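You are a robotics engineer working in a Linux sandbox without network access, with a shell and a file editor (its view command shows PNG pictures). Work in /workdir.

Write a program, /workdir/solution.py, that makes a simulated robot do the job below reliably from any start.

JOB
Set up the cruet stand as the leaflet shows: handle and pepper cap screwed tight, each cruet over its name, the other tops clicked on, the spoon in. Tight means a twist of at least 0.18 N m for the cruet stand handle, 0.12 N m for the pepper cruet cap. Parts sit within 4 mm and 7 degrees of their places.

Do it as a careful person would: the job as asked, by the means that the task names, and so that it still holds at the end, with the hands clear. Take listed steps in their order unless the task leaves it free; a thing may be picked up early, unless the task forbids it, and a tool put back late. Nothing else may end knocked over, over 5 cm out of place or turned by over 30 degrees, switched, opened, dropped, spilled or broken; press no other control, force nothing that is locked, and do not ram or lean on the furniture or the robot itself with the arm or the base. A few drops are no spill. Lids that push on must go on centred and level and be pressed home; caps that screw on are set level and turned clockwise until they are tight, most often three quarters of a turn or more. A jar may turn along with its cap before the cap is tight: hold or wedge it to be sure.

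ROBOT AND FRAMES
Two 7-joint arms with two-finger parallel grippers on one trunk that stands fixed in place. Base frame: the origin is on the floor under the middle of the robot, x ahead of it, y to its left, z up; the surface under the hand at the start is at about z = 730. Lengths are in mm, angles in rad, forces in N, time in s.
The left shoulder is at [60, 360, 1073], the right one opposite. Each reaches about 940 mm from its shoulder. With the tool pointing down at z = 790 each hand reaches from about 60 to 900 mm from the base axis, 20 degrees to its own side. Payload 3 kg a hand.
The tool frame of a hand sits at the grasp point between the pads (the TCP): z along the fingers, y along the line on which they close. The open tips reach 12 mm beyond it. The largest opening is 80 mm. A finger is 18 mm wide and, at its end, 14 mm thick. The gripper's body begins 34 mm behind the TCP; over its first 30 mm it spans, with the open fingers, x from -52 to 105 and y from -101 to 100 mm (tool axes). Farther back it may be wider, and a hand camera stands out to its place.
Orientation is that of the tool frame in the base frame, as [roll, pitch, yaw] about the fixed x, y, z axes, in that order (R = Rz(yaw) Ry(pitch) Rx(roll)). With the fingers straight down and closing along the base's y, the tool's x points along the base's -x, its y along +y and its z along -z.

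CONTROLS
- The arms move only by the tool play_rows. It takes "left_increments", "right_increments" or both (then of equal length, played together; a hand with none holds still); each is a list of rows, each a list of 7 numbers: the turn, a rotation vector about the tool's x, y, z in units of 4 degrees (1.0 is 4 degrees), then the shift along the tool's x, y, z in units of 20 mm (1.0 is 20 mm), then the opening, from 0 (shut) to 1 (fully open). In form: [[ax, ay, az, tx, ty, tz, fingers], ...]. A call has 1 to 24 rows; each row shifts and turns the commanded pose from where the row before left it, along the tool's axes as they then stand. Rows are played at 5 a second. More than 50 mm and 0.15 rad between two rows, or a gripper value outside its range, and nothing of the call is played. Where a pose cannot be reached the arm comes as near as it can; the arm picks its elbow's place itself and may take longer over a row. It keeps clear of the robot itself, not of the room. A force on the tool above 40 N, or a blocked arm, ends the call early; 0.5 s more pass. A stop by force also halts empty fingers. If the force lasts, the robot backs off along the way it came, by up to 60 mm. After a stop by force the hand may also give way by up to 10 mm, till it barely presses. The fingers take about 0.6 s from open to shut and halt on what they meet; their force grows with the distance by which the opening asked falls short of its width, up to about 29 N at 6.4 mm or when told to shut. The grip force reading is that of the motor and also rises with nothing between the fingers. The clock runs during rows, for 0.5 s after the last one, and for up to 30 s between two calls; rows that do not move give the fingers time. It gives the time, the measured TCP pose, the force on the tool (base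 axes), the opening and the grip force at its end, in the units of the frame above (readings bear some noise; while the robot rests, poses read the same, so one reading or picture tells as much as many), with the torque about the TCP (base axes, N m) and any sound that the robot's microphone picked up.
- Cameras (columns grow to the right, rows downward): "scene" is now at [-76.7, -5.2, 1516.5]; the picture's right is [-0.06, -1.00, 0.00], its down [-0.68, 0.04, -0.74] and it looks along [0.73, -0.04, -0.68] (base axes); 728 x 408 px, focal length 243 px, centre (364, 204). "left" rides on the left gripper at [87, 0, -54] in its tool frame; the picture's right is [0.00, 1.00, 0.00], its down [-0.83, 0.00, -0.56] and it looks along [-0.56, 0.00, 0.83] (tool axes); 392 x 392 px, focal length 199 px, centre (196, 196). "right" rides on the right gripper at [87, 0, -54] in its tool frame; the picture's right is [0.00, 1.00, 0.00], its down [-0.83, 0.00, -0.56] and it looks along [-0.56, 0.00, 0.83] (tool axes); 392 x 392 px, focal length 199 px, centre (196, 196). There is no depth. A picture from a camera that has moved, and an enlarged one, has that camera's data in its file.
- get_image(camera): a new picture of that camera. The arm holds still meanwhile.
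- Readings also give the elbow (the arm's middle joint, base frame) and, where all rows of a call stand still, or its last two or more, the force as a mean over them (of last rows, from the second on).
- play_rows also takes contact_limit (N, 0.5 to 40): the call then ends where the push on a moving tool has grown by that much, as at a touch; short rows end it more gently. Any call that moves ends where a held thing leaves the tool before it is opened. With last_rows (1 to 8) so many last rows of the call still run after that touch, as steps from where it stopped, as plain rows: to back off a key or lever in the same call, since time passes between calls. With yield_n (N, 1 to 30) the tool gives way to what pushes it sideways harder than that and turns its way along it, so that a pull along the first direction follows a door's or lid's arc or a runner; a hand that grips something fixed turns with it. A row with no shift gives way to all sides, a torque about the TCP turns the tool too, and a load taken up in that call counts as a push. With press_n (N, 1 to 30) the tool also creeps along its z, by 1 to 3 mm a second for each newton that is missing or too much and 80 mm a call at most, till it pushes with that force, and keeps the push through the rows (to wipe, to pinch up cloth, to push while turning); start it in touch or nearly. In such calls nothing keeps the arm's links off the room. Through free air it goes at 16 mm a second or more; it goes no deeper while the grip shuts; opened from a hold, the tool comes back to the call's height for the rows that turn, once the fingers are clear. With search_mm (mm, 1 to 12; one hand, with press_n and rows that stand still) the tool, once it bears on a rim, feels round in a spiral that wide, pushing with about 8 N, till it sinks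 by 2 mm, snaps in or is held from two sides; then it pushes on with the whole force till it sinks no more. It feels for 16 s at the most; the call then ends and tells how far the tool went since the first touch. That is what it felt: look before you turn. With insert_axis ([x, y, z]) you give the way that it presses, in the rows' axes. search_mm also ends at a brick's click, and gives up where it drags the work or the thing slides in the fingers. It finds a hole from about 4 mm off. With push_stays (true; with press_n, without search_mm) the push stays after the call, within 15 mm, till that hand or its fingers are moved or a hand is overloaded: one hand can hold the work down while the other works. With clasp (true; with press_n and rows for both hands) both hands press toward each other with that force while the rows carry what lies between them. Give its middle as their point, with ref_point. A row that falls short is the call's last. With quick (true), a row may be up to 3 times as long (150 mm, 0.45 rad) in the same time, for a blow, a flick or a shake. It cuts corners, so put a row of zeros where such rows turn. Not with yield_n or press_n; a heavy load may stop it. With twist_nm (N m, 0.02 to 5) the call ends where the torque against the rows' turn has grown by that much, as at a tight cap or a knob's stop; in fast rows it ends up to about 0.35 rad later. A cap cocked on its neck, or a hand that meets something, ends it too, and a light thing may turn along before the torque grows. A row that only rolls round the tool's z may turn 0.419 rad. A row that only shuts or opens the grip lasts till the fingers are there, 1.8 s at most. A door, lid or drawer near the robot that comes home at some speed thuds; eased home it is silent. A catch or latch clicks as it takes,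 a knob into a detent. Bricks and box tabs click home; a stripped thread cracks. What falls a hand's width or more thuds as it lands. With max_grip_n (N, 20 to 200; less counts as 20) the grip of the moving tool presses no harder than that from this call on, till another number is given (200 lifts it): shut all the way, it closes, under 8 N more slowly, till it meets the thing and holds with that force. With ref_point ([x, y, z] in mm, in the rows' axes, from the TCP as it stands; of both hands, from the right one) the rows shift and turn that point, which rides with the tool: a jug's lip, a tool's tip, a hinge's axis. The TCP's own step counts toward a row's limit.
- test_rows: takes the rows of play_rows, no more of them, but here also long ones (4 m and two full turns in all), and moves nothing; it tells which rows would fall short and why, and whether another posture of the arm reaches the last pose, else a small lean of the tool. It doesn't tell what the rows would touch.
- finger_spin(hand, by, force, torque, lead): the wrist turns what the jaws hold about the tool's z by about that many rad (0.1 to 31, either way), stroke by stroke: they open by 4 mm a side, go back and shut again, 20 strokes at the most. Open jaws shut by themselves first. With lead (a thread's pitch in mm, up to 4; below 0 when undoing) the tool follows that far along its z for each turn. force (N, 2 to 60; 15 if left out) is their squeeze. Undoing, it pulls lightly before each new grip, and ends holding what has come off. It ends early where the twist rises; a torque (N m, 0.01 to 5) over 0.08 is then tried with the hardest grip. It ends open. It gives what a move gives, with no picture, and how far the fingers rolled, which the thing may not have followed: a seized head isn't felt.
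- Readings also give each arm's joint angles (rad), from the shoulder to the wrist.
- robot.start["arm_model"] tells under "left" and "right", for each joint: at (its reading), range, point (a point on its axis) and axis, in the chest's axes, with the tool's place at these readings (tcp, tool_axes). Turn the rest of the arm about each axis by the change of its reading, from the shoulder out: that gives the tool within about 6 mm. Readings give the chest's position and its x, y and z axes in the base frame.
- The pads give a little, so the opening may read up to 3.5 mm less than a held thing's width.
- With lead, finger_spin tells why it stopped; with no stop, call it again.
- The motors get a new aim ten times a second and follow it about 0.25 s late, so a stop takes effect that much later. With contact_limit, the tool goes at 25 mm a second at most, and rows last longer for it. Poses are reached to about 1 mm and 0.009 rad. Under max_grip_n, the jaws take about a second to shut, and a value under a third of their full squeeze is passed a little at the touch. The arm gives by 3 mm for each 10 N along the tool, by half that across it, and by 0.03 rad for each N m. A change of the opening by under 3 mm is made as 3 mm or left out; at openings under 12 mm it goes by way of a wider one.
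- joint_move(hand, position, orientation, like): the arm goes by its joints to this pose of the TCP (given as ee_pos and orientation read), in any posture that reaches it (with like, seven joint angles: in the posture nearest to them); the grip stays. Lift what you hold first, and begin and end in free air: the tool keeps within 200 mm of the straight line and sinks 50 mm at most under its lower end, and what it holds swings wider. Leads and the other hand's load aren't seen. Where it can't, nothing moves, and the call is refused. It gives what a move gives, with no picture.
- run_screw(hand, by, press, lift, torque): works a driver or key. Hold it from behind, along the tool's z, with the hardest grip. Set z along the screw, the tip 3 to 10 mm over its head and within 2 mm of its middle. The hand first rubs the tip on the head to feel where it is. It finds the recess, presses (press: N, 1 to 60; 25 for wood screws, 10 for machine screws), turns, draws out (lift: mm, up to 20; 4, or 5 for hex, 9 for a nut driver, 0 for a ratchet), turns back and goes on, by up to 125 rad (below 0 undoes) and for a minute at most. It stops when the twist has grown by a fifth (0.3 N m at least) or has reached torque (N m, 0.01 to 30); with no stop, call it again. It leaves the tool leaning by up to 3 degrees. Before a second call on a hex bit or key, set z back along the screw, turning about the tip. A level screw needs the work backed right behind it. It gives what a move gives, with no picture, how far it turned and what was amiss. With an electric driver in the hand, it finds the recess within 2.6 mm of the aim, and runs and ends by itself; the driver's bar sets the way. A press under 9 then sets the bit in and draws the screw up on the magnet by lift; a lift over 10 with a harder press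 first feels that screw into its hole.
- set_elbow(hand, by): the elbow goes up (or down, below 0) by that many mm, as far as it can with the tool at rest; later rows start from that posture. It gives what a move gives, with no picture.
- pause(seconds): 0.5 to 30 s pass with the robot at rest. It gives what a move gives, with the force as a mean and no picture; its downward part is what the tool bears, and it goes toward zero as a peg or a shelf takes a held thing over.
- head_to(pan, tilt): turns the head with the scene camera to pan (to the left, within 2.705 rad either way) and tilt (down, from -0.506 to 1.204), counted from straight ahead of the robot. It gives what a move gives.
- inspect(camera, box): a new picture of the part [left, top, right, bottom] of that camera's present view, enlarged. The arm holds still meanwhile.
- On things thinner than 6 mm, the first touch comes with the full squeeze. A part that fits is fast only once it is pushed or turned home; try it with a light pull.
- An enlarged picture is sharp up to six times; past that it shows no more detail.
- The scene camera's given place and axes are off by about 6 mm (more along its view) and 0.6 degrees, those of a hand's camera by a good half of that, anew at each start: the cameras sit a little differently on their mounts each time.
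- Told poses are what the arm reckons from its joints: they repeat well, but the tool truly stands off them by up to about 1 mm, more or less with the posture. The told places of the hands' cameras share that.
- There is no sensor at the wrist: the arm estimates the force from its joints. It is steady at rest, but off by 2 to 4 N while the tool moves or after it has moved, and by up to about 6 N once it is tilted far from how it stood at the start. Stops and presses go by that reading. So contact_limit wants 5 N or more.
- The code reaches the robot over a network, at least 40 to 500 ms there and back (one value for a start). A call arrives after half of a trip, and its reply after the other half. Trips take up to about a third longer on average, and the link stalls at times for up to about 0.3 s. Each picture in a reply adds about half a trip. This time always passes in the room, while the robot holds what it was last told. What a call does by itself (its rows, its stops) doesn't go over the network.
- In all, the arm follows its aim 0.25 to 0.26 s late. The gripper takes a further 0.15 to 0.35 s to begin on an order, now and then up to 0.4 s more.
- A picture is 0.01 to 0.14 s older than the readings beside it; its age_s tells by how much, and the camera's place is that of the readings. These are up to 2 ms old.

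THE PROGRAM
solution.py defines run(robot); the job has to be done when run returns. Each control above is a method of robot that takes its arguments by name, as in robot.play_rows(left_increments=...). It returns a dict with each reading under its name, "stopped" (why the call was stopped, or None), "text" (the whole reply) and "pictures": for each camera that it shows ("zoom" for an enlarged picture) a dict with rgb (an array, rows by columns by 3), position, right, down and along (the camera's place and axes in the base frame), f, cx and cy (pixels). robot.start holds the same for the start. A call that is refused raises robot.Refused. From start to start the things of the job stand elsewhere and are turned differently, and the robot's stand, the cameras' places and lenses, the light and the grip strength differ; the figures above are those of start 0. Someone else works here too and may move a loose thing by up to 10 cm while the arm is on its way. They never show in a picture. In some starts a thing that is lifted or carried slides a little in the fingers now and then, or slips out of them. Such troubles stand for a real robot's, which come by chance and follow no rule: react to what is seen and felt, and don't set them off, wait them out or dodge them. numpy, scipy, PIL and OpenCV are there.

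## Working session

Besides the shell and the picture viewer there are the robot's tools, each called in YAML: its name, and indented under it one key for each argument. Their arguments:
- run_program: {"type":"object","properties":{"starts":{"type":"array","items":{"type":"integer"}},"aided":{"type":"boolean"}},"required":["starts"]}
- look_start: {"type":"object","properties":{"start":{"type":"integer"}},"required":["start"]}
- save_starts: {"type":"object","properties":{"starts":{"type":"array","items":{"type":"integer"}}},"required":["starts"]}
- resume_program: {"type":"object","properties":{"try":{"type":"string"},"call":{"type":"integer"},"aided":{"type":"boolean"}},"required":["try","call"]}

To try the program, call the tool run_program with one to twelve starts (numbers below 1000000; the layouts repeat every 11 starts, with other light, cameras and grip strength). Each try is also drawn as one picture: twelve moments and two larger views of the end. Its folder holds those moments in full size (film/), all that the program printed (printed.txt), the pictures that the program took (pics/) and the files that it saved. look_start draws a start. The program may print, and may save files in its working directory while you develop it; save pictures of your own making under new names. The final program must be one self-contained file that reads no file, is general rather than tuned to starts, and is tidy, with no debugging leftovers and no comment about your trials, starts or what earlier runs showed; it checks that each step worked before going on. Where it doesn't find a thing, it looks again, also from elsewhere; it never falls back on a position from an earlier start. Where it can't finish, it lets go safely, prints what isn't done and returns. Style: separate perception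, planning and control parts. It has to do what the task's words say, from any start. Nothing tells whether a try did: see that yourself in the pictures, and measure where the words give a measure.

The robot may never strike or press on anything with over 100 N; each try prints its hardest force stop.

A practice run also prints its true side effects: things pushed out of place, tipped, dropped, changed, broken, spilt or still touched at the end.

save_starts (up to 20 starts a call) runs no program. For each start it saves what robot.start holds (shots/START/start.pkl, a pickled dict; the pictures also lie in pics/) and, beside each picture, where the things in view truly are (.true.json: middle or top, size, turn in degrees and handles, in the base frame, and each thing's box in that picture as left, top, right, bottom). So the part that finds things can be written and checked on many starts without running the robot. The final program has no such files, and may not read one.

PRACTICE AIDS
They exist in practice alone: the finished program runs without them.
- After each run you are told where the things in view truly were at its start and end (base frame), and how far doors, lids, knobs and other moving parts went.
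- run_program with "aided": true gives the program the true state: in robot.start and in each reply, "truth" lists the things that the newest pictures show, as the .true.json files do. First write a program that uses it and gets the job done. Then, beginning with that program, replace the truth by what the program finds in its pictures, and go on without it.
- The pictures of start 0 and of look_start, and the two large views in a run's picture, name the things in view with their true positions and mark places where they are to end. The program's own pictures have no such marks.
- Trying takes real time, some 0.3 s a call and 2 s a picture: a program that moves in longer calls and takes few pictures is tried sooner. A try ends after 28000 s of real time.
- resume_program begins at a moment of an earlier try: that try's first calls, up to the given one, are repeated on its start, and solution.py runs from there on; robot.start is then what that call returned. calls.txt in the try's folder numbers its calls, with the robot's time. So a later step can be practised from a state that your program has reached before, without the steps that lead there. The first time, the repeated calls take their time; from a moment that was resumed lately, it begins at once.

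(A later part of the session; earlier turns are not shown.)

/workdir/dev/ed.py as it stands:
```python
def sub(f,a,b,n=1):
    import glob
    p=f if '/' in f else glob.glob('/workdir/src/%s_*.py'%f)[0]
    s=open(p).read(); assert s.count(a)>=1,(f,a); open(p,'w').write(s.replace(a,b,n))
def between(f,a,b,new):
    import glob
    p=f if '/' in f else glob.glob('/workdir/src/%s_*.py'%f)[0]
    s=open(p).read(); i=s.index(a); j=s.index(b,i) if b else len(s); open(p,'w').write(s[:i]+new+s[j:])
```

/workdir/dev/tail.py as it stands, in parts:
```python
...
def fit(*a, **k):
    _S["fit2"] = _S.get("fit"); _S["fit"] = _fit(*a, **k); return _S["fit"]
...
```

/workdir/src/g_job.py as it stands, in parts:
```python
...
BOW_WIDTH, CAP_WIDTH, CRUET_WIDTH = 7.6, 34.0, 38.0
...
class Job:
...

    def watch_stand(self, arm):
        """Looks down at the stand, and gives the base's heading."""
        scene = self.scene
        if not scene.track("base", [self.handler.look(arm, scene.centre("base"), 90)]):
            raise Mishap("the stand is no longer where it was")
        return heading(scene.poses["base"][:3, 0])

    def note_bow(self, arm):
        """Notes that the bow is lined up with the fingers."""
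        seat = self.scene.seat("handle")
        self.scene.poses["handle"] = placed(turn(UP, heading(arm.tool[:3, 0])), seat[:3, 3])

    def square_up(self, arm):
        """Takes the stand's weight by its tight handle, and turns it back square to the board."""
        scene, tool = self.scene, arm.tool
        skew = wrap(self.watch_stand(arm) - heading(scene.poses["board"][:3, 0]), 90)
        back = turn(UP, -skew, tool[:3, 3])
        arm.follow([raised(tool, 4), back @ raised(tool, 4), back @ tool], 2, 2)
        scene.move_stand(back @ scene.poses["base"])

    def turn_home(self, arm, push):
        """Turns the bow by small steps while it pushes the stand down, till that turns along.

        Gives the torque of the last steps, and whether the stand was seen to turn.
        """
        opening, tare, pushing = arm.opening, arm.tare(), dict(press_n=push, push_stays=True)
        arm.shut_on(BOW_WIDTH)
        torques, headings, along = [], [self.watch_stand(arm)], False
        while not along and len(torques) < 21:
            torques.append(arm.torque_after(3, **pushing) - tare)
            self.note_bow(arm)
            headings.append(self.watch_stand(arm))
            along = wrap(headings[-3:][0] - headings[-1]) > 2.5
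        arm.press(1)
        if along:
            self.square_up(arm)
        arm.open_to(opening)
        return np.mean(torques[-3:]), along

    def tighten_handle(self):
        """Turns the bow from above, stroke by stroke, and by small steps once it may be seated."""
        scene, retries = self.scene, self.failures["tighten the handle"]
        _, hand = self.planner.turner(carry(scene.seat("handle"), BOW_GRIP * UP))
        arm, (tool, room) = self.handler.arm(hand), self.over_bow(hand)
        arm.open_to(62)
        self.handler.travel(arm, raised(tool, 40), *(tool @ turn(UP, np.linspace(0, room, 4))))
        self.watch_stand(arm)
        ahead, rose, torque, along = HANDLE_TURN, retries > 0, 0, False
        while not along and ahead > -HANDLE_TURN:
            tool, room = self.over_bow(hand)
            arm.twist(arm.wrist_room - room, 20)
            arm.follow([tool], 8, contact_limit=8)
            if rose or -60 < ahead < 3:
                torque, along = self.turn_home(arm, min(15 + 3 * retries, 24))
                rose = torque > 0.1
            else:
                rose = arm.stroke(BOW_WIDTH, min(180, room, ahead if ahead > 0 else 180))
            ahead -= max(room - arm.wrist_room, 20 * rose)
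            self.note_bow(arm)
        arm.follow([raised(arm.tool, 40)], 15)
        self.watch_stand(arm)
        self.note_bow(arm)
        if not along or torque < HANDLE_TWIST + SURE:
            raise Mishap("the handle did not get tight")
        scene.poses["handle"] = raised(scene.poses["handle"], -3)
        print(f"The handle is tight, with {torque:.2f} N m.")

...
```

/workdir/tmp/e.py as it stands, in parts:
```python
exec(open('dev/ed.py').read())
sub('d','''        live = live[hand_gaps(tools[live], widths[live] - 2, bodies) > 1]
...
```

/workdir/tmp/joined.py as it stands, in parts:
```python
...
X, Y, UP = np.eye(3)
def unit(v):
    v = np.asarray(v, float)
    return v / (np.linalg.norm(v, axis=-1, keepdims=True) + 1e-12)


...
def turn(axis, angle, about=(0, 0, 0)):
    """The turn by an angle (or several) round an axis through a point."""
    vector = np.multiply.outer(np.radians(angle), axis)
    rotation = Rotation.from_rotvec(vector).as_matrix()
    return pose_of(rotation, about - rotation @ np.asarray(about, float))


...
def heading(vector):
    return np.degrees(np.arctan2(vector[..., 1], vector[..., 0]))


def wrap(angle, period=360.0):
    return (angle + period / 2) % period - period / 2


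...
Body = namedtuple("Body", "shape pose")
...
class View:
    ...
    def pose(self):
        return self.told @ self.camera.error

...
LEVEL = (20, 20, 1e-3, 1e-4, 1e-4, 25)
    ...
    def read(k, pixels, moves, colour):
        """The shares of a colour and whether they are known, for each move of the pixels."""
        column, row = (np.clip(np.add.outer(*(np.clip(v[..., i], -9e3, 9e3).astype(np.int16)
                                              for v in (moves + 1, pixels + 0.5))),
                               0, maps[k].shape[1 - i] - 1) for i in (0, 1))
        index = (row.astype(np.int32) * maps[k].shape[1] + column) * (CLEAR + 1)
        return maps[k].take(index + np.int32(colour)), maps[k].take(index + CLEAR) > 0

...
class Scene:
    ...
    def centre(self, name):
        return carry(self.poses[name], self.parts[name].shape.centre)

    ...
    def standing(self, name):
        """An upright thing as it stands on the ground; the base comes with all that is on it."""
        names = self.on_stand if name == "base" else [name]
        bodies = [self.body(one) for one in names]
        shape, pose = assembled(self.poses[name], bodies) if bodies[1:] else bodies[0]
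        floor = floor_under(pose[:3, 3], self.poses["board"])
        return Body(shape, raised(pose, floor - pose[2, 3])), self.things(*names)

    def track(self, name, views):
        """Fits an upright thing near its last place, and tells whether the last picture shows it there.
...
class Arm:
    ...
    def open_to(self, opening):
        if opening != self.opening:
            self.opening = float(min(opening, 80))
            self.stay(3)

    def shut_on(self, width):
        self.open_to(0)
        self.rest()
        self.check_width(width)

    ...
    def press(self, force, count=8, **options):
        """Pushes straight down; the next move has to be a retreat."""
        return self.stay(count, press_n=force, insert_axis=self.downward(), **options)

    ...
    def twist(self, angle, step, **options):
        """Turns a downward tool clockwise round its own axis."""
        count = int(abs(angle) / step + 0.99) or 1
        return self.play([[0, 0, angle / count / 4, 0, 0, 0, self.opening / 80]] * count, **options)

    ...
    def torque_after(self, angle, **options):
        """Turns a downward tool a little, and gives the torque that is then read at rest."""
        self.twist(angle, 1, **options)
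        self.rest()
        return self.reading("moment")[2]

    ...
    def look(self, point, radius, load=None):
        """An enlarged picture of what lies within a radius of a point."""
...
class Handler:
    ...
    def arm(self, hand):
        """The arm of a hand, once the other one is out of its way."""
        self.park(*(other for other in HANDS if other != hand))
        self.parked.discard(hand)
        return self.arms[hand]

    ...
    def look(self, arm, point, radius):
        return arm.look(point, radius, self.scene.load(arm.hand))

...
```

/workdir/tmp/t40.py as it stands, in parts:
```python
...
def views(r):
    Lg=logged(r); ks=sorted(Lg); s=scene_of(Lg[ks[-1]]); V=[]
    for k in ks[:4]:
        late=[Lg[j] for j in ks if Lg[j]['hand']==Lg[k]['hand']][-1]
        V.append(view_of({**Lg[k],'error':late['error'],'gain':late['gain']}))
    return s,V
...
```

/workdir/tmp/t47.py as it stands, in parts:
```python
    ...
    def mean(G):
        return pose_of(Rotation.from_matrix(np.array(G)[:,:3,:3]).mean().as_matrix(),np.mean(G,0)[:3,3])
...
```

```bash
cd /workdir && cat src/c_perception.py
```

```text
# =============================================================================
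# Perception
# =============================================================================

CREAM_LEVEL = np.array([215.0, 208.0, 190.0])
# How the hues look once the cream name disc reads CREAM_LEVEL: the mean and the spread of the
# logarithms of red over green and of green over blue.  Steel stands for all greys.
HUES = [(YELLOW, 0.18, 0.08, 1.20, 0.30), (YELLOW, 0.12, 0.08, 0.72, 0.13),
        (RED, 1.10, 0.35, 0.09, 0.09), (RED, 0.42, 0.15, 0.11, 0.07),
        (STEEL, 0.03, 0.06, 0.11, 0.085), (BLUE, -0.22, 0.15, -0.47, 0.18),
        (WOOD, 0.25, 0.06, 0.38, 0.06), (WOOD, 0.42, 0.09, 0.52, 0.09),
        (BAIZE, -0.37, 0.13, 0.28, 0.08)]


def colour_shares(rgb):
    """How well each pixel goes with each colour.

    Brightness tells the greys apart, and yellow from the glow that it casts.
    """
    r, g, b = np.moveaxis(np.log(rgb + np.float32(12)), -1, 0)
    shares = np.zeros((CLEAR + 1,) + r.shape, np.float32)
    for colour, warm, warm_spread, yellow, yellow_spread in HUES:
        off = ((r - g - warm) / warm_spread) ** 2 + ((g - b - yellow) / yellow_spread) ** 2
        shares[colour] += (1 + off / 6) ** -4
    shares /= shares.sum(0)
    light = (r + g + b) / 3
    shares[YELLOW] *= np.interp(light, (3.6, 4.3), (0, 1))
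    shares[JET] = (shares[STEEL] + shares[WOOD]) * np.interp(light, (3.8, 4.3), (1, 0))
    shares[BLACK] = shares[STEEL] * np.interp(light, (2.75, 3.15, 4.6, 5.1), (0, 1, 1, 0))
    shares[GREY] = shares[STEEL] * np.interp(light, (2.75, 3.15, 5.2, 5.5), (0, 1, 1, 0))
    shares[[STEEL, CREAM]] = shares[STEEL] * np.interp(light, (3.7, 4.5), (0, 1))
    return np.moveaxis(shares, 0, -1)


def sample(image, pixels):
    flat = pixels.reshape(-1, pixels.shape[-2], 2).astype(np.float32) - 0.5
    found = cv2.remap(image, flat, None, cv2.INTER_LINEAR, borderMode=cv2.BORDER_REPLICATE)
    return found.reshape(pixels.shape[:-1] + image.shape[2:])


def told_pose(picture):
    axes = np.stack([picture["right"], picture["down"], picture["along"]], 1)
    return pose_of(Rotation.from_matrix(axes).as_matrix(), picture["position"])


class Camera:
    """A hand's camera: its told place on the tool, how far that is off, and its colour gains."""

    def __init__(self, picture, tool):
        self.mount = inverse(tool) @ told_pose(picture)
        self.f, self.size = picture["f"], len(picture["rgb"])
        self.error, self.gain = np.eye(4), np.ones(3, np.float32)


Edges = namedtuple("Edges", "point normal offset weight length")


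class View:
    """One picture of a hand's camera."""

    def __init__(self, camera, picture, tool, opening, load=None):
        self.camera, self.tool, self.riders = camera, tool, gripper_bodies(tool, opening)
        if load:
            self.riders.append(Body(load.shape, tool @ load.pose))
        self.told, self.f = told_pose(picture), picture["f"]
        self.centre = np.array([picture["cx"], picture["cy"]])
        self.rgb = cv2.GaussianBlur(np.asarray(picture["rgb"], np.float32), None, 0.7)
        self.size, self.shares, self.masks = np.array(self.rgb.shape[1::-1]), None, {}

    @property
    def pose(self):
        return self.told @ self.camera.error

    def project(self, points):
        """The pixels of points, and how many pixels a millimetre takes there."""
        local = carry(inverse(self.pose), points)
        scale = self.f / np.maximum(local[..., 2:], 1)
        return local[..., :2] * scale + self.centre, scale[..., 0]

    def shows(self, points, border=3):
        pixels, _ = self.project(points)
        return ((pixels > border) & (pixels < self.size - border)).all(-1)

    def meets(self, body, rays, limit, margin):
        eye = carry(inverse(body.pose), self.pose[:3, 3])
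        return body.shape.blocks(eye, rays @ body.pose[:3, :3], limit, margin)

    def colour_map(self, bodies):
        """The colours' shares, all zero beyond the picture and where known things are."""
        if self.shares is None:
            self.shares = (colour_shares(self.rgb * self.camera.gain) * 255).astype(np.uint8)
            self.shares[..., CLEAR] = 255
        cells = np.stack(np.meshgrid(*(np.arange(2, n, 4) for n in self.size)), -1)
        rays = unit(np.dstack([(cells - self.centre) / self.f, np.ones(cells.shape[:2])]))
        rays, free = rays.reshape(-1, 3) @ self.pose[:3, :3].T, True
        for body in self.riders + bodies:
            key = body.shape, body.pose.tobytes()
            if key not in self.masks:
                self.masks[key] = self.meets(body, rays, np.inf, 1.0)
            free = free & ~self.masks[key]
        free = cv2.resize(free.reshape(cells.shape[:2]).astype(np.uint8), tuple(self.size))
        return np.pad(self.shares * free[..., None], ((1, 1), (1, 1), (0, 0)))

    def visible_outline(self, body, bodies):
        lines = body.shape.outline(carry(inverse(body.pose), self.pose[:3, 3]), body.pose[2, :3])
        points = carry(body.pose, lines.point)
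        rays = points - self.pose[:3, 3]
        seen = self.shows(points)
        for other in [rider for rider in self.riders if rider.shape is not body.shape] + bodies:
            seen &= ~self.meets(other, unit(rays), np.linalg.norm(rays, axis=1) - 2.5, 0.7)
        return selected(lines, seen)

    def edges(self, lines, pose, reach):
        """For each outline point, the best edge in the picture within a reach of it."""
        points, normals = carry(pose, lines.point), lines.outward @ pose[:3, :3].T
        pixels, scale = self.project(points)
        across = (self.project(points + normals)[0] - pixels)[:, None]
        pixel = 1 / scale[:, None]
        step = np.maximum(reach / 12, 0.35 * pixel)
        offsets = step * np.arange(-13, 14)
        fine, wide = np.maximum(step, 0.8 * pixel), np.maximum(step + 1.7 * pixel, 0.7)
        inner, before, after, outer = sample(self.rgb, pixels[:, None] + across * np.stack(
            [offsets + side for side in (-wide, -fine, fine, wide)])[..., None]) * self.camera.gain
        slope = np.linalg.norm(after - before, axis=-1)
        contrast = np.linalg.norm(outer - inner, axis=-1) / (30 + (outer + inner).mean(-1) / 2)
        rows = np.arange(len(points))
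        shares = colour_shares(np.stack([inner, outer]))
        within, without = shares[:, rows, :, lines.inside].swapaxes(0, 1)
        plain = lines.inside[:, None] == CLEAR
        agreement = np.where(plain, 0.8, 0.1 + 0.3 * within + 0.6 * np.maximum(within - without, 0))
        merit = (agreement * contrast ** 2 / (contrast ** 2 + 0.15 ** 2))[:, 1:-1]
        merit *= (slope[:, 1:-1] >= slope[:, :-2]) & (slope[:, 1:-1] > slope[:, 2:])
        best = (merit * np.exp(-(offsets[:, 1:-1] / (reach + pixel)) ** 2)).argmax(1)
        a, b, c = (slope[rows, best + k] for k in range(3))
        peak = np.clip((a - c) / (2 * (a + c - 2 * b) - 1e-6), -0.5, 0.5)
        return Edges(points, normals, step[:, 0] * (best - 12 + peak), merit[rows, best],
                     lines.length * np.where(plain[:, 0], 0.35, 1))

    def noise(self, point):
        """How far an edge near a point may lie off for the picture's own reasons."""
        return 0.15 + (0.5 + 0.0012 * self.f) / self.project(point)[1]


def twist_rows(edges, about):
    """How edges move along their normals for a shift (mm) and a turn (degrees) about a point."""
    return np.hstack([edges.normal, np.radians(np.cross(edges.point - about, edges.normal))])


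def twisted(twist, about):
    size = np.linalg.norm(twist[3:])
    return shift(twist[:3]) @ turn(twist[3:] / (size + 1e-12), size, about)


def trust(edges, residual, tolerance):
    return edges.weight * edges.length / (1 + (residual / tolerance) ** 2) ** 2


Fit = namedtuple("Fit", "pose support seen")
LOOSE = (20, 20, 20, 25, 25, 25)
LEVEL = (20, 20, 1e-3, 1e-4, 1e-4, 25)
IN_HAND, SLIDING = (0.8, 0.7, 0.8, 0.4, 0.8, 0.4), (3, 0.7, 3, 0.7, 5, 0.7)
SEATED, UNSURE = (0.6, 0.6, 0.3, 0.5, 0.5, 0.5), (1.5, 1.5, 2, 2, 2, 2)
FAR, NEAR = (6, 4, 2.5, 1.5, 1), (2.5, 1.5, 1)
NOTHING = Fit(None, 0, 0)
LEAST_SUPPORT, STAND_SUPPORT, STRAY_SUPPORT, PLAIN_SUPPORT = 0.2, 0.32, 0.4, 0.5
CLEAR_EVIDENCE, SOME_EVIDENCE = 1.35, 1.15
FLOORS = np.array([0, 6, 12, 17])


def fit(body, views, bodies, spread=LOOSE, reaches=FAR, axes=np.eye(3), about=None):
    """Moves a body till its outline lies on the pictures' edges.

    `spread` tells how far it may shift along and turn about the given axes.  The result's
    support is the part of the visible outline that has an edge; `seen` is that outline's length.
    """
    shape, pose = body
    about = carry(pose, shape.centre) if about is None else about
    prior = np.zeros((8, 7))
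    prior[:6, :6] = np.kron(np.eye(2), axes.T) / np.reshape(spread, (6, 1))
    prior[6, 6] = 1 / shape.vagueness
    prior[7, 3:6] = pose[:3, 2] * 10 * shape.is_round
    state, support, seen = np.zeros(7), 0, 0
    for reach in reaches:
        found = [(view, view.visible_outline(Body(shape, pose), bodies)) for view in views
                 if view.shows(about, -shape.radius * view.project(about)[1])]
        found = [(view.edges(lines, pose, reach), view.noise(about))
                 for view, lines in found if len(lines.point)]
        if not found:
            return Fit(body.pose, 0, 0)
        edges = joined([edges for edges, _ in found])
        noise = np.concatenate([np.full(len(e.point), noise) for e, noise in found])
        rows = np.hstack([twist_rows(edges, about + state[:3]), np.ones((len(noise), 1))])
        change = np.append(np.zeros(6), state[6])
        for _ in range(5):
            weight = trust(edges, edges.offset - rows @ change, 0.6 * reach + noise) / noise ** 2 / 10
            known = np.append(state[:6], 0)
            change = np.linalg.solve(rows.T * weight @ rows + prior.T @ prior,
                                     rows.T * weight @ edges.offset - prior.T @ prior @ known)
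        pose = twisted(change[:6], about + state[:3]) @ pose
        state, seen = known + change, edges.length.sum()
        support = trust(edges, edges.offset - rows @ change, 3 * noise).sum() / seen
    return Fit(pose, support, seen)


def rough_places(part, views, bodies, region, floors, count):
    """The poses at rest within a region that match the pictures' colours best, some for each tilt."""
    shape, grain, maps = part.shape, part.grain, [view.colour_map(bodies) for view in views]

    def read(k, pixels, moves, colour):
        """The shares of a colour and whether they are known, for each move of the pixels."""
        column, row = (np.clip(np.add.outer(*(np.clip(v[..., i], -9e3, 9e3).astype(np.int16)
                                              for v in (moves + 1, pixels + 0.5))),
                               0, maps[k].shape[1 - i] - 1) for i in (0, 1))
        index = (row.astype(np.int32) * maps[k].shape[1] + column) * (CLEAR + 1)
        return maps[k].take(index + np.int32(colour)), maps[k].take(index + CLEAR) > 0

    def scores(group, turns):
        middle, gain, looks = group.mean(0), 0, np.zeros((len(group), len(turns)))
        for k, view in enumerate(views):
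            if view.shows(middle, -shape.radius * view.project(middle)[1]):
                toward = unit(view.pose[:3, 3] - middle)
                points, outward, colours = map(
                    np.array, zip(*(shape.rough_outline(toward @ r, r[2]) for r in turns)))
                (inside, known_in), (outside, known_out) = (read(k, view.project(
                    middle + (points + side * grain * outward - part.anchor) @ turns.swapaxes(1, 2)
                )[0], view.project(group)[0] - view.project(middle)[0], colours)
                    for side in (-1.6, 2.2))
                known = known_in & known_out
                gain += (known * (inside.astype(np.int16) - outside)).mean(-1) / 255
                looks += known.mean(-1)
        return gain / (looks + 0.5)

    grid = np.stack(np.meshgrid(*(np.arange(a, b, 2.0 * grain) for a, b in zip(*region)), [0]), -1)
    kept = []
    for tilt in part.tilts:
        steps = 1 if shape.is_round and tilt % 180 == 0 else int(np.clip(1.6 * shape.radius, 24, 96))
        turns = (turn(UP, np.arange(steps) * 360 / steps) @ turn(X, tilt))[:, :3, :3]
        height = -((shape.points - part.anchor) @ turns[0, 2]).min()
        anchors = np.concatenate([grid.reshape(-1, 3) + (floor + height) * UP for floor in floors])
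        if grain == 1:
            votes, looks = np.sum([read(k, np.zeros(2), view.project(anchors)[0], part.colour)
                                   for k, view in enumerate(views)], 0)
            votes = votes / 255 / (looks + 0.3)
            anchors = anchors[np.argsort(-votes)[:min((votes > 0.35).sum(), 8000)]]
        cells, found, distinct = anchors[:, :2] // (40 * np.sqrt(grain)) @ (1, 1000), [], []
        for cell in np.unique(cells):
            group = anchors[cells == cell]
            table = scores(group, turns)
            i, j = np.unravel_index(np.argsort(-table, None)[:40], table.shape)
            found += zip(table[i, j], pose_of(turns[j], group[i] - turns[j] @ part.anchor))
        for score, pose in sorted(found, key=lambda entry: -entry[0]):
            if len(distinct) < count and all(apart(shape, pose, old) > 10 * grain
                                             for _, old in distinct):
                distinct.append((score, pose))
        kept += distinct
    least = max([0.02] + [0.4 * score for score, _ in kept])
    return [pose for score, pose in kept if score > least]


def apart(shape, a, b):
    """How far the ends of a shape's axis lie from each other in two poses."""
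    ends = [(0, 0, 0), 2 * shape.centre * UP]
    return np.linalg.norm(carry(a, ends) - carry(b, ends), axis=1).max()


def middlemost(shape, poses):
    return min(poses, key=lambda pose: sum(apart(shape, pose, other) for other in poses))


def gap(body, bodies):
    """The least distance from a body to the others; below zero where it reaches into them."""
    points = carry(body.pose, body.shape.points)
    return min((shape.distance(carry(inverse(pose), points)).min() for shape, pose in bodies),
               default=np.inf)


def fit_resting(part, pose, views, bodies, board, reaches=FAR):
    """Fits a part as it usually rests on the ground, or freely if that explains clearly more."""
    shape, ground = part.shape, [Body(BOARD, board), Body(TABLE, board)]
    free = fit(Body(shape, pose), views, bodies, LOOSE, reaches)
    fits = [free._replace(support=free.support * 0.8 - 0.01 * abs(
        gap(Body(shape, free.pose), bodies + ground)))]
    for start in (free.pose, pose):
        axis, centre = start[:3, 2], carry(start, shape.centre)
        tilt = min(part.tilts, key=lambda usual: abs(usual - angle_between(axis, UP)))
        level = turn(UP, heading(np.cross(UP, axis) if tilt % 180 else start[:3, 0])) @ turn(X, tilt)
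        level = lowered(shape, placed(level, centre - carry(level, shape.centre)),
                        floor_under(centre, board))
        rest = fit(Body(shape, level), views, bodies, LEVEL, reaches[1:])
        if gap(Body(shape, rest.pose), bodies + ground) > -2:
            fits.append(rest._replace(support=rest.support * (1 if tilt == part.tilts[0] else 0.9)))
            if rest.support > fits[0].support:
                break
    return max(fits, key=merit)


def floor_under(point, board):
    """The height of the board's or the table's top at a point."""
    on_board = (np.abs(carry(inverse(board), point)[:2]) < BOARD.solids[0].half[:2]).all()
    return board[2, 3] + BOARD_THICKNESS * on_board


def merit(found):
    return found.support * found.seen ** 0.3


def balance(camera, view, base):
    """Sets a camera's colour gains from the cream name disc."""
    _, i, j = NAMES["mustard cruet"]
    ring = Turned.spun([12, PLATE], np.arange(40) * np.pi / 20) + (i * PITCH, j * PITCH, 0)
    camera.gain = (CREAM_LEVEL / np.percentile(
        sample(view.rgb, view.project(carry(base, ring))[0]), 65, 0)).astype(np.float32)


def calibrate(camera, views, base):
    """Fits a camera's mount and the base's pose to pictures of the names from several sides.

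    Gives the base's pose, and whether all the pictures agree with it.
    """
    prior = np.diag(1 / np.array([50, 50, 6, 1e-4, 1e-4, 20, 4, 4, 4, 0.5, 0.5, 0.5]) ** 2)
    camera.error, state = np.eye(4), np.zeros(12)
    for reach in (12, 8, 5, 3, 2, 1.5, 1):
        found, rows = [], []
        for view in views:
            lines = view.visible_outline(Body(BASE, base), [])
            found.append(view.edges(selected(lines, lines.inside != STEEL), base, reach))
            rows.append(np.hstack([twist_rows(found[-1], base[:3, 3]), -twist_rows(
                found[-1], view.pose[:3, 3]) @ np.kron(np.eye(2), view.pose[:3, :3])]))
        edges, rows, change = joined(found), np.vstack(rows), np.zeros(12)
        for _ in range(4):
            weight = trust(edges, edges.offset - rows @ change, reach + 0.5) / 2
            change = np.linalg.solve(rows.T * weight @ rows + prior,
                                     rows.T * weight @ edges.offset - prior @ state)
        base = twisted(change[:6], base[:3, 3]) @ base
        camera.error, state = camera.error @ twisted(change[6:], np.zeros(3)), state + change
    fits = [fit(Body(BASE, base), [view], [], LEVEL, FAR) for view in views]
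    return base, all(apart(BASE, one.pose, base) < 3 and one.support > 0.3 for one in fits)


def find_large(name, views, bodies, region, floor):
    """The best fit of the base, the board or the leaflet, which all stand level."""
    part = PARTS[name]
    return max((fit(Body(part.shape, pose), views, bodies, LEVEL, (20, 10) * (part.grain > 1) + FAR)
                for pose in rough_places(part, views, bodies, region, [floor], 3)),
               key=merit, default=NOTHING)


def square(centre, reach):
    return centre[:2] - reach, centre[:2] + reach


# grip: the part's pose in the tool frame.  fits: all such poses found since it was taken, or last slid.
Held = namedtuple("Held", "name hand width grip fits")


class Scene:
    """What is known of where the things are."""

    def __init__(self):
        self.parts, self.poses, self.held = dict(PARTS), {}, None
        self.on_stand, self.supports, self.best_supports = ["base"], {}, Counter()

    def body(self, name):
        return Body(self.parts[name].shape, self.poses[name])

    def centre(self, name):
        return carry(self.poses[name], self.parts[name].shape.centre)

    def load(self, hand):
        """What a hand holds, in its tool frame."""
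        held = self.held
        return Body(self.parts[held.name].shape, held.grip) if held and held.hand == hand else None

    def loose(self):
        return [name for name in self.poses if self.parts[name].host and name not in self.on_stand]

    def fixed(self, *shapes):
        return [Body(shape, self.poses["board"]) for shape in shapes if "board" in self.poses]

    def things(self, *without):
        """Everything that rests on the board or the table."""
        without += ("board", self.held and self.held.name)
        return self.fixed(HOLDERS) + [self.body(name) for name in self.poses if name not in without]

    def obstacles(self, *without):
        return self.things(*without) + self.fixed(BOARD, TABLE)

    def seat(self, name):
        part = self.parts[name]
        return self.poses[part.host] @ part.seat

    def hold(self, name, hand, width, grip):
        self.held = Held(name, hand, width, grip, [grip])

    def drop(self, tool):
        """Notes that the held part has left the hand, and so lies somewhere below."""
        name, pose = self.held.name, tool @ self.held.grip
        floor = floor_under(pose[:3, 3], self.poses["board"])
        self.poses[name], self.held = lowered(self.parts[name].shape, pose, floor), None

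    def uncap(self):
        """Notes that the hand holds the pepper cap alone, and that its cruet has to be looked for."""
        name, held = "pepper cruet", self.held
        self.parts[name] = PARTS[name]
        self.poses["pepper cap"] = self.seat("pepper cap")
        self.hold("pepper cap", held.hand, held.width, held.grip @ PARTS["pepper cap"].seat)
        del self.poses[name]

    def move_stand(self, pose):
        change = pose @ inverse(self.poses["base"])
        self.poses.update({name: change @ self.poses[name] for name in self.on_stand})

    def imagined(self, slide=0 * X):
        """A copy to plan with, in which the stand has slid by so much."""
        future = copy(self)
        future.poses = dict(self.poses)
        future.move_stand(shift(slide) @ self.poses["base"])
        return future

    def refit_board(self, views):
        board = self.poses["board"]
        self.poses["board"] = fit(assembled(board, self.fixed(BOARD, HOLDERS)), views, [], LEVEL).pose

    def standing(self, name):
        """An upright thing as it stands on the ground; the base comes with all that is on it."""
        names = self.on_stand if name == "base" else [name]
        bodies = [self.body(one) for one in names]
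        shape, pose = assembled(self.poses[name], bodies) if bodies[1:] else bodies[0]
        floor = floor_under(pose[:3, 3], self.poses["board"])
        return Body(shape, raised(pose, floor - pose[2, 3])), self.things(*names)

    def track(self, name, views):
        """Fits an upright thing near its last place, and tells whether the last picture shows it there.

        Seen from the side, its height is left a little free: there an arm's own error shows most.
        """
        body, bodies = self.standing(name)
        steep = unit(views[-1].pose[:3, 3] - self.centre(name))[2]
        found = fit(body, views, bodies, (*LEVEL[:2], 2.3 - 2 * steep ** 2, *LEVEL[3:5], 1.5))
        last = fit(Body(body.shape, found.pose), views[-1:], bodies, UNSURE, NEAR)
        moved = apart(body.shape, found.pose, body.pose) > 5
        if (found.support < (STAND_SUPPORT if moved else LEAST_SUPPORT)
                or last.support < LEAST_SUPPORT and last.seen > 0.6 * found.seen / len(views)):
            return False
        if name == "base":
            self.move_stand(found.pose)
        self.poses[name] = found.pose
        return True

    def find_stand(self, views):
        """Searches round the stand's last place for it."""
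        (shape, base), bodies = self.standing("base")
        part = PARTS["base"]._replace(shape=shape, grain=2)
        starts = rough_places(part, views, bodies, square(base[:3, 3], 180), [base[2, 3]], 4)
        found = max((fit(Body(shape, pose), views, bodies, LEVEL, (10,) + FAR)
                     for pose in [base, *starts]), key=merit)
        if found.support > STAND_SUPPORT:
            self.move_stand(found.pose)
        return found.support > STAND_SUPPORT

    def search(self, part, views, bodies, region, guesses=(), leaning=False):
        """The best fit of a part at rest within a region; it may also lean on something."""
        board, searched = self.poses["board"], part._replace(tilts=part.tilts + (30, 60, 110) * leaning)
        starts = rough_places(searched, views, bodies, region, board[2, 3] + FLOORS, 3)
        best = max((fit_resting(part, pose, views, bodies, board) for pose in [*starts, *guesses]),
                   key=merit, default=NOTHING)
        if best.support and abs(best.pose[2, 2]) < 0.7:
            ends = carry(best.pose, part.shape.coloured)
            end_for_end = turn(UP, 180, (ends.min(0) + ends.max(0)) / 2) @ best.pose
            best = max(best, fit_resting(part, end_for_end, views, bodies, board), key=merit)
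        return best

    def find(self, name, views, region, leaning=False):
        """Searches a region for a loose part, and tells whether it is there."""
        found = self.search(self.parts[name], views, self.things(name), region,
                            [self.poses[name]] if name in self.poses else [], leaning)
        if found.support > LEAST_SUPPORT:
            self.poses[name], self.supports[name] = found.pose, found.support
            self.best_supports[name] = max(self.best_supports[name], found.support)
        return found.support > LEAST_SUPPORT

    def still_there(self, name, views):
        """Whether a loose part shows as well as it did, unless the pictures hardly show its place."""
        found = fit(self.body(name), views, self.things(name), LEVEL, NEAR)
        return (found.seen < 5 * self.parts[name].shape.radius
                or found.support > 0.6 * self.supports.get(name, 0.4))

    def refit(self, name, views):
        """Refines a loose part's pose, and tells whether the last picture still shows it there."""
        part, bodies = self.parts[name], self.things(name)
        fits = (fit(self.body(name), views[-1:], bodies, *how) for how in ((UNSURE, NEAR), (LEVEL, FAR)))
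        last = max((one for one in fits if apart(part.shape, one.pose, self.poses[name]) < 6),
                   key=merit, default=NOTHING)
        if last.support < max(LEAST_SUPPORT, 0.5 * self.supports.get(name, 0)):
            return False
        self.poses[name] = fit_resting(part, last.pose, views, bodies, self.poses["board"]).pose
        return True

    def looks_otherwise(self, name, views):
        """Whether another way of lying there explains the pictures clearly better."""
        part, pose, bodies = self.parts[name], self.poses[name], self.things(name)
        other = self.search(part, views, bodies, square(carry(pose, part.anchor), 30))
        return (merit(other) > 1.15 * merit(fit(self.body(name), views, bodies, UNSURE, NEAR))
                and apart(part.shape, other.pose, pose) > 10)

    def track_host(self, name, views):
        """Fits a part that is to take another one, and tells whether it is still there."""
        there = self.track("base" if name in self.on_stand else name, views)
        if there and name in self.on_stand[1:]:
            self.poses[name] = fit(Body(self.parts[name].shape, self.seat(name)), views,
                                   self.things(name), SEATED, NEAR).pose
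        return there

    def is_seated(self, name, views, tolerance, support):
        """Fits a part at its seat, and tells whether it sits there."""
        shape, seat = self.parts[name].shape, self.seat(name)
        found = fit(Body(shape, seat), views, self.things(name), UNSURE)
        if found.support < support:
            return False
        seated = apart(shape, found.pose, seat) < tolerance + 4 * shape.vagueness
        self.poses[name] = seat if seated else found.pose
        return seated

    def stray_pose(self, name, views):
        """Where a part of the stand shows better than in its place, if anywhere."""
        seated = fit(self.body(name), views, self.things(name), UNSURE)
        if seated.support > PLAIN_SUPPORT or name in (self.parts[top].host for top in self.on_stand):
            return None
        found = self.search(self.parts[name], views, self.things(), square(self.centre(name), 250))
        shows = found.seen > 8 * self.parts[name].shape.radius
        return found.pose if shows and found.support > max(STRAY_SUPPORT, seated.support) else None

    def refit_held(self, view, evidence=CLEAR_EVIDENCE):
        """Fits the held part to a picture.

        It counts as having slid only if that fits better by a factor, and never when it is seen
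        along its axis, where a slide hardly shows.
        """
        held, tool = self.held, view.tool
        shape, down = self.parts[held.name].shape, -UP + tool[2, 1] * tool[:3, 1]
        pose = tool @ held.fits[0]

        def fitted(slide, spread):
            return fit(Body(shape, shift(slide * down) @ pose), [view], [], spread, FAR,
                       tool[:3, :3], tool[:3, 3])

        best = firm = fitted(0, IN_HAND)
        sight = unit(carry(pose, shape.centre) - view.pose[:3, 3])
        for slide in range(0, 40, 8) if abs(sight @ pose[:3, 2]) < 0.92 else ():
            found = fitted(slide, SLIDING)
            if found.support > max(LEAST_SUPPORT, evidence * (1 + slide / 50) * best.support):
                best = found
            if best.support > 0.8 * self.supports.get(held.name, 0.4) or angle_between(sight, down) < 25:
                break
        if best.support > LEAST_SUPPORT:
            fits = held.fits * (best is firm) + [inverse(tool) @ best.pose]
            self.held = held._replace(grip=middlemost(shape, fits[:-4:-1]), fits=fits)
        self.poses[held.name] = tool @ self.held.grip
        return best
```

```bash
cd /workdir && cat > /tmp/e1.py <<'EOF'
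exec(open('dev/ed.py').read())
sub('c', '''    def track(self, name, views):
        """Fits an upright thing near its last place, and tells whether the last picture shows it there.

        Seen from the side, its height is left a little free: there an arm's own error shows most.
        """
        body, bodies = self.standing(name)
        steep = unit(views[-1].pose[:3, 3] - self.centre(name))[2]
        found = fit(body, views, bodies, (*LEVEL[:2], 2.3 - 2 * steep ** 2, *LEVEL[3:5], 1.5))
''', '''    def track(self, name, views, turns=(0,)):
        """Fits an upright thing near its last place, and tells whether the last picture shows it there.

        The fit starts from each of the given turns.  Seen from the side, the thing's height is left
        a little free: there an arm's own error shows most.
        """
        body, bodies = self.standing(name)
        steep = unit(views[-1].pose[:3, 3] - self.centre(name))[2]
        spread = (*LEVEL[:2], 2.3 - 2 * steep ** 2, *LEVEL[3:5], 1.5)
        found = max((fit(Body(body.shape, body.pose @ turn(UP, angle)), views, bodies, spread)
                     for angle in turns), key=merit)
''')
sub('g', '''    def watch_stand(self, arm):
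        """Looks down at the stand, and gives the base's heading."""
        scene = self.scene
        if not scene.track("base", [self.handler.look(arm, scene.centre("base"), 90)]):
''', '''    def watch_stand(self, arm, turns=range(-36, 37, 6)):
        """Looks down at the stand, which may have turned, and gives the base's heading."""
        scene = self.scene
        if not scene.track("base", [self.handler.look(arm, scene.centre("base"), 90)], turns):
''')
between('g', '    def turn_home(self, arm, push):', '    def tighten_handle(self):', '''    def turn_home(self, arm, push):
        """Turns the bow by small steps while it pushes the stand down, till that turns along.

        It then turns back by as much as the bow has pried the fingers open, lest they spin the stand.
        Gives the torque of the last steps, and whether the stand was seen to turn.
        """
        opening, tare, pushing = arm.opening, arm.tare(), dict(press_n=push, push_stays=True)
        arm.shut_on(BOW_WIDTH)
        width, torques, headings, along = arm.width, [], [self.watch_stand(arm)], False
        while not along and len(torques) < 21:
            torques.append(arm.torque_after(3, **pushing) - tare)
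            self.note_bow(arm)
            headings.append(self.watch_stand(arm, (0, -4)))
            along = wrap(headings[-3:][0] - headings[-1]) > 2.5
        arm.twist(-2 - 2.6 * max(arm.width - width, 0), 1, **pushing)
        arm.press(1)
        self.note_bow(arm)
        if along:
            self.square_up(arm)
        arm.open_to(opening)
        return np.mean(torques[-3:]), along

''')
sub('g', 'min(15 + 3 * retries, 24)', 'min(10 + 3 * retries, 24)')
EOF
python /tmp/e1.py && cat dev/ed.py && cat dev/build.py && cat dev/tail.py && sed -n '/def turn_home/,/def stand_free/p' src/g_job.py
```

```text
def sub(f,a,b,n=1):
    import glob
    p=f if '/' in f else glob.glob('/workdir/src/%s_*.py'%f)[0]
    s=open(p).read(); assert s.count(a)>=1,(f,a); open(p,'w').write(s.replace(a,b,n))
def between(f,a,b,new):
    import glob
    p=f if '/' in f else glob.glob('/workdir/src/%s_*.py'%f)[0]
    s=open(p).read(); i=s.index(a); j=s.index(b,i) if b else len(s); open(p,'w').write(s[:i]+new+s[j:])
import sys,glob,base64,zlib
src=''.join(open(f).read() for f in sorted(glob.glob('/workdir/src/[a-y]_*.py')))
if sys.argv[1:2]!=['final']:
    tail=open('/workdir/dev/tail.py').read()
    if sys.argv[1:]:
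        f=glob.glob(f'/workdir/runs/*{sys.argv[1]}*/state{sys.argv[2]}.pkl')[0]
        tail=tail.replace('RESUME = None','RESUME = %r'%base64.b64encode(zlib.compress(open(f,'rb').read())).decode())
    if sys.argv[3:]: tail=tail.replace('STOP = None','STOP = %r'%sys.argv[3])
    src+=tail
compile(src,'solution.py','exec'); open('/workdir/solution.py','w').write(src)


# ---- development only
import pickle, time, base64, traceback, zlib
RESUME = None
STOP = None
_L = open("log.txt", "a"); _S = {"n": 0, "truth": {}, "views": [], "t0": time.time()}
TRUE={'base':'cruet stand base','frame':'cruet ring frame','handle':'cruet stand handle','pepper cap':'pepper cruet cap','mustard lid':'mustard cruet lid','spoon':'mustard spoon','board':'green baize board','leaflet':'cruet stand leaflet'}
np.set_printoptions(suppress=True, linewidth=200, precision=1)
def note(*a): print(*a, file=_L, flush=True)
def desc(T):
    z=T[:3,2]; lean=angle_between(z,-UP); az=heading(z) if lean>3 else heading(-T[:3,0]); return '%s az%.0f l%.0f r%d'%(T[:3,3],az,lean,180*(T[2,0]>0.06))
_STD=("stopped","text","clock","pictures","truth","chest position","chest axes","head pan, tilt","arm_model")
_call = Link.__call__
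def _logged(self, name, **k):
    _S["n"] += 1
    try: r = _call(self, name, **k)
    except Refusal as e: note("   ", _S["n"], "REFUSED", e, np.array(k["position"]) if name == "joint_move" else "", np.array(k.get("like", []))); _S["n"] -= 1; raise
    for t in r.get("truth", []): _S["truth"][t["name"]] = (t, _S["n"])
    extra = {a: b for a, b in r.items() if a not in _STD and not a.startswith(("left_", "right_")) and "joints allow" not in a and "stops so far" not in a and "stopped in" not in a}
    h = k.get("hand") or k.get("camera") or next((a[:-11] for a in k if a.endswith("_increments")), None)
    if name in ("play_rows", "joint_move", "finger_spin"):
        R = self.readings; T = pose_of(Rotation.from_euler("xyz", R[h + "_orientation"]).as_matrix(), R[h + "_ee_pos"])
        o = {a: b for a, b in k.items() if a in ("press_n", "contact_limit", "twist_nm", "search_mm")}
        note("   ", _S["n"], name[:5], h[0], len(k.get(h + "_increments", [])), o or "", desc(T), "F", np.array(R[h + "_ft_force"]), "Mz", R[h + "_moment"][2], "w", R[h + "_gripper_width"], "q", np.array(R[h + "_joint angles"])[3:], (r["stopped"] or "").replace("the force on the tool changed by as much as was asked", "touch").replace("stopped in ", "").split("; the commanded")[0][:200], extra or "")
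    elif extra and name != "inspect" and (name != "test_rows" or any("short" in a for a in extra)): note("   ", _S["n"], name, str(extra)[:260])
    return r
Link.__call__ = _logged
_look = Arm.look
def _looked(self, point, radius, load=None):
    v = _look(self, point, radius, load); v.n = _S["n"]; sc = _S["job"].scene
    pic = {a: b for a, b in self.link.readings["pictures"]["zoom"].items() if a != "rgb"}
    _S["views"].append(dict(n=v.n, hand=self.hand, pic=pic, tool=v.tool, width=self.width, error=self.camera.error, gain=self.camera.gain, mount=self.camera.mount, poses=dict(sc.poses), held=sc.held and tuple(sc.held), on=list(sc.on_stand), capped=(sc.parts["pepper cruet"] is CAPPED) + 2 * (sc.parts["pepper cruet"] is LOOSELY_CAPPED), truth={a: b[0] for a, b in _S["truth"].items() if b[1] == v.n}))
    pickle.dump(_S["views"], open("views.pkl", "wb")); note("    look", v.n, "pic", len(_S["views"]))
    return v
Arm.look = _looked
def err(sc, name):
    t = _S["truth"].get(TRUE.get(name, name))
    if name not in sc.poses: return "-"
    P = sc.poses[name]; c = carry(P, PARTS[name].shape.centre); tilt = angle_between(P[:3, 2], UP)
    if not t: return "%s t%.0f" % (c, tilt)
    return "err %s t%.0f/%.0f y%.0f/%.0f@%d" % (c - t[0]["centre"], tilt, t[0]["tilt"], heading(P[:3, 0]), t[0]["yaw"], _S["n"] - t[1])
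_fit = fit
def fit(*a, **k):
    _S["fit2"] = _S.get("fit"); _S["fit"] = _fit(*a, **k); return _S["fit"]
def _wrap(cls, m, after=None):
    f = getattr(cls, m)
    def g(self, *a, **k):
        if not after: note(m, *[x if isinstance(x, str) else "%s %s %s -> %s" % (x.name, x.hand, desc(x.source), x.target is not None and desc(x.target)) for x in a if isinstance(x, (str, Move))], "[%.0fs]" % (time.time() - _S["t0"]))
        r = f(self, *a, **k)
        if after and (t := after(self, r, *a)): note("  ", m, t)
        return r
    setattr(cls, m, g)
_wrap(Handler, "notice_strays", lambda s, r, *a: str(s.scene.on_stand))
_wrap(Scene, "stray_pose", lambda s, r, n, *a: "" if r is None else "%s %s" % (n, r[:3, 3]))
_wrap(Handler, "glide", lambda s, r, arm, *a: "%s %s turning %d" % (s.scene.held.name, r, _S.get("att", 0)) if s.scene.load(arm.hand) and (not r or _S.get("att")) else "")
_ways = Handler.ways
def _wayed(self, arm, start, end, attitudes=()):
    _S["att"] = len(attitudes); return _ways(self, arm, start, end, attitudes)
Handler.ways = _wayed
for m in ("study", "check_seat", "reach_for", "recover", "put_down", "insert", "press_home", "let_go", "survey", "calibrate", "find_stand"): _wrap(Handler, m)
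_wrap(Scene, "find", lambda s, r, n, *a: "%s %s s%.2f %s" % (n, r, s.supports.get(n, 0), err(s, n)))
_wrap(Scene, "looks_otherwise", lambda s, r, *a: "TRUE" * bool(r))
_wrap(Scene, "refit", lambda s, r, n, *a: "%s %s s%.2f %s" % (n, r, _S["fit"].support, err(s, n)))
_wrap(Scene, "is_seated", lambda s, r, n, *a: "%s %s s%.2f seen %.0f off %s %.1f %s" % (n, r, _S["fit"].support, _S["fit"].seen, _S["fit"].pose[:3, 3] - s.seat(n)[:3, 3], apart(s.parts[n].shape, _S["fit"].pose, s.seat(n)), err(s, n)))
_wrap(Scene, "track", lambda s, r, n, v, *a: "%s %s %d views s%.2f/%.2f seen %.0f/%.0f %s" % (n, r, len(v), _S["fit2"].support, _S["fit"].support, _S["fit2"].seen, _S["fit"].seen, err(s, n)))
_wrap(Scene, "track_host", lambda s, r, n, *a: "%s %s" % (r, err(s, n)) if n in s.on_stand[1:] else "")
_wrap(Scene, "find_stand", lambda s, r, *a: "%s %s" % (r, err(s, "base")))
_wrap(Scene, "refit_held", lambda s, r, *a: "%s%s s%.2f seen %.0f %s in tool %s lean %.1f" % (s.held.name, " SLID" * (len(s.held.fits) == 1), r.support, r.seen, err(s, s.held.name), s.held.grip[:3, 3], np.degrees(np.arctan2(s.held.grip[0, 2], -s.held.grip[2, 2]))))
_wrap(Arm, "wring", lambda s, r, *a: "%.2f" % r)
_wrap(Arm, "tare", lambda s, r, *a: "%.2f" % r)
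_wrap(Arm, "torque_after", lambda s, r, *a: "%.2f other %.2f" % (r, s.link.readings[("left" if s.hand == "right" else "right") + "_moment"][2]))
_wrap(Job, "turn_home", lambda s, r, *a: "%.2f %s" % r)
_wrap(Job, "watch_stand", lambda s, r, *a: "%.1f %s" % (r, err(s.scene, "handle")))
_wrap(Handler, "sink", lambda s, r, arm, tool: "%s %s short %.1f" % (s.scene.held.name, r, arm.tool[2, 3] - tool[2, 3]))
_steps = Job.steps
def _marked(self):
    def mark(goal, step):
        def go(*a):
            h = self.handler; sc = self.scene
            state = dict(n=_S["n"], start=_S["start"], job={a: b for a, b in vars(self).items() if a not in ("handler", "scene", "planner")}, parked=h.parked,
                         scene={a: b for a, b in vars(sc).items() if a not in ("parts", "held")}, held=sc.held and tuple(sc.held), capped=(sc.parts["pepper cruet"] is CAPPED) + 2 * (sc.parts["pepper cruet"] is LOOSELY_CAPPED),
                         arms={a: (b.opening, vars(b.camera)) for a, b in h.arms.items()})
            pickle.dump(state, open("state%d.pkl" % _S["n"], "wb")); note("=====", goal, a, "call", _S["n"], "[%.0fs]" % (time.time() - _S["t0"]))
            if goal == STOP: raise SystemExit
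            try: return step(*a)
            except Mishap as e: note("!!!!! MISHAP", e); raise
        return goal, go
    return dict(mark(*s) for s in _steps(self).items())
Job.steps = _marked
OFFSET = None
if OFFSET:
    _aim = Handler.aim
    Handler.aim = lambda self, *a: shift(OFFSET) @ _aim(self, *a)
def run(robot):
    if RESUME:
        st = pickle.loads(zlib.decompress(base64.b64decode(RESUME))); robot.start.update(st["start"]); _S["n"] = st["n"]
    _S["start"] = {"arm_model": robot.start["arm_model"], "chest position": robot.start["chest position"], "pictures": {h: {**robot.start["pictures"][h], "rgb": [0] * 392} for h in HANDS}}
    job = _S["job"] = Job(robot)
    if RESUME:
        vars(job).update(st["job"]); job.done = set(job.done) if isinstance(job.done, set) else set(list(_steps(job))[:len(job.done)]); vars(job.scene).update(st["scene"]); job.scene.held = st["held"] and Held(*st["held"]); job.handler.parked = st["parked"]
        if st["capped"]: job.scene.parts["pepper cruet"] = [0, CAPPED, LOOSELY_CAPPED][st["capped"]]
        for a, (o, c) in st["arms"].items(): job.handler.arms[a].opening = o; vars(job.handler.arms[a].camera).update(c)
    try: job.run()
    except SystemExit: pass
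    note("END [%.0fs]" % (time.time() - _S["t0"]))
    def turn_home(self, arm, push):
        """Turns the bow by small steps while it pushes the stand down, till that turns along.

        It then turns back by as much as the bow has pried the fingers open, lest they spin the stand.
        Gives the torque of the last steps, and whether the stand was seen to turn.
        """
        opening, tare, pushing = arm.opening, arm.tare(), dict(press_n=push, push_stays=True)
        arm.shut_on(BOW_WIDTH)
        width, torques, headings, along = arm.width, [], [self.watch_stand(arm)], False
        while not along and len(torques) < 21:
            torques.append(arm.torque_after(3, **pushing) - tare)
            self.note_bow(arm)
            headings.append(self.watch_stand(arm, (0, -4)))
            along = wrap(headings[-3:][0] - headings[-1]) > 2.5
        arm.twist(-2 - 2.6 * max(arm.width - width, 0), 1, **pushing)
        arm.press(1)
        self.note_bow(arm)
        if along:
            self.square_up(arm)
        arm.open_to(opening)
        return np.mean(torques[-3:]), along

    def tighten_handle(self):
        """Turns the bow from above, stroke by stroke, and by small steps once it may be seated."""
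        scene, retries = self.scene, self.failures["tighten the handle"]
        _, hand = self.planner.turner(carry(scene.seat("handle"), BOW_GRIP * UP))
        arm, (tool, room) = self.handler.arm(hand), self.over_bow(hand)
        arm.open_to(62)
        self.handler.travel(arm, raised(tool, 40), *(tool @ turn(UP, np.linspace(0, room, 4))))
        self.watch_stand(arm)
        ahead, rose, torque, along = HANDLE_TURN, retries > 0, 0, False
        while not along and ahead > -HANDLE_TURN:
            tool, room = self.over_bow(hand)
            arm.twist(arm.wrist_room - room, 20)
            arm.follow([tool], 8, contact_limit=8)
            if rose or -60 < ahead < 3:
                torque, along = self.turn_home(arm, min(10 + 3 * retries, 24))
                rose = torque > 0.1
            else:
                rose = arm.stroke(BOW_WIDTH, min(180, room, ahead if ahead > 0 else 180))
            ahead -= max(room - arm.wrist_room, 20 * rose)
            self.note_bow(arm)
        arm.follow([raised(arm.tool, 40)], 15)
        self.watch_stand(arm)
        self.note_bow(arm)
        if not along or torque < HANDLE_TWIST + SURE:
            raise Mishap("the handle did not get tight")
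        scene.poses["handle"] = raised(scene.poses["handle"], -3)
        print(f"The handle is tight, with {torque:.2f} N m.")

    def stand_free(self):
```

```bash
cd /workdir && python dev/build.py 054_start159 300 "set the cap on"
```

```text
(no output)
```

resume_program:
  try: "054_start159"
  call: 300
  aided: true

```text
start 159: the program ran to its end; ended at 736 s after 129 calls; force stops 0; side effects: none; picture: runs/056_start159/film.png
truly, at the start (base frame, mm): cruet stand base middle [736.0, 112.0, 782.0], turned -89.0 degrees; cruet ring frame middle [851.0, -201.0, 752.0], turned 49.0 degrees; oil cruet middle [849.0, 112.0, 784.0], turned -95.0 degrees; vinegar cruet middle [664.0, 443.0, 784.0], turned 152.0 degrees; pepper cruet middle [875.0, 393.0, 777.0], turned -122.0 degrees; mustard cruet middle [852.0, 240.0, 774.0], turned -42.0 degrees; mustard spoon middle [726.0, -219.0, 751.0], turned -131.0 degrees; cruet stand handle middle [643.0, -57.0, 749.0], turned 7.0 degrees; oil stopper middle [613.0, 178.0, 752.0], turned -160.0 degrees; vinegar stopper middle [738.0, 219.0, 752.0], turned 2.0 degrees; pepper cruet cap middle [632.0, -174.0, 755.0], turned 50.0 degrees; mustard cruet lid middle [774.0, -34.0, 750.0], turned 54.0 degrees; green baize board middle [736.0, 112.0, 758.0], turned -89.0 degrees
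truly, at the end (base frame, mm): cruet stand base middle [735.0, 114.0, 782.0], turned -90.0 degrees; cruet ring frame middle [735.0, 114.0, 797.0], turned 89.0 degrees; oil cruet middle [849.0, 112.0, 784.0], turned -95.0 degrees; vinegar cruet middle [665.0, 443.0, 784.0], turned 152.0 degrees; pepper cruet middle [875.0, 393.0, 777.0], turned -122.0 degrees; mustard cruet middle [853.0, 239.0, 774.0], turned -42.0 degrees; mustard spoon middle [726.0, -218.0, 751.0], turned -131.0 degrees; cruet stand handle middle [735.0, 114.0, 866.0], turned 92.0 degrees; oil stopper middle [741.0, -117.0, 752.0], turned 40.0 degrees; vinegar stopper middle [738.0, 219.0, 752.0], turned 2.0 degrees; pepper cruet cap middle [632.0, -174.0, 755.0], turned 50.0 degrees; mustard cruet lid middle [774.0, -35.0, 750.0], turned 54.0 degrees; green baize board middle [736.0, 112.0, 758.0], turned -89.0 degrees; cruet stand leaflet middle [1080.0, 165.0, 863.0], turned -95.0 degrees
The handle is tight, with 0.35 N m.
```

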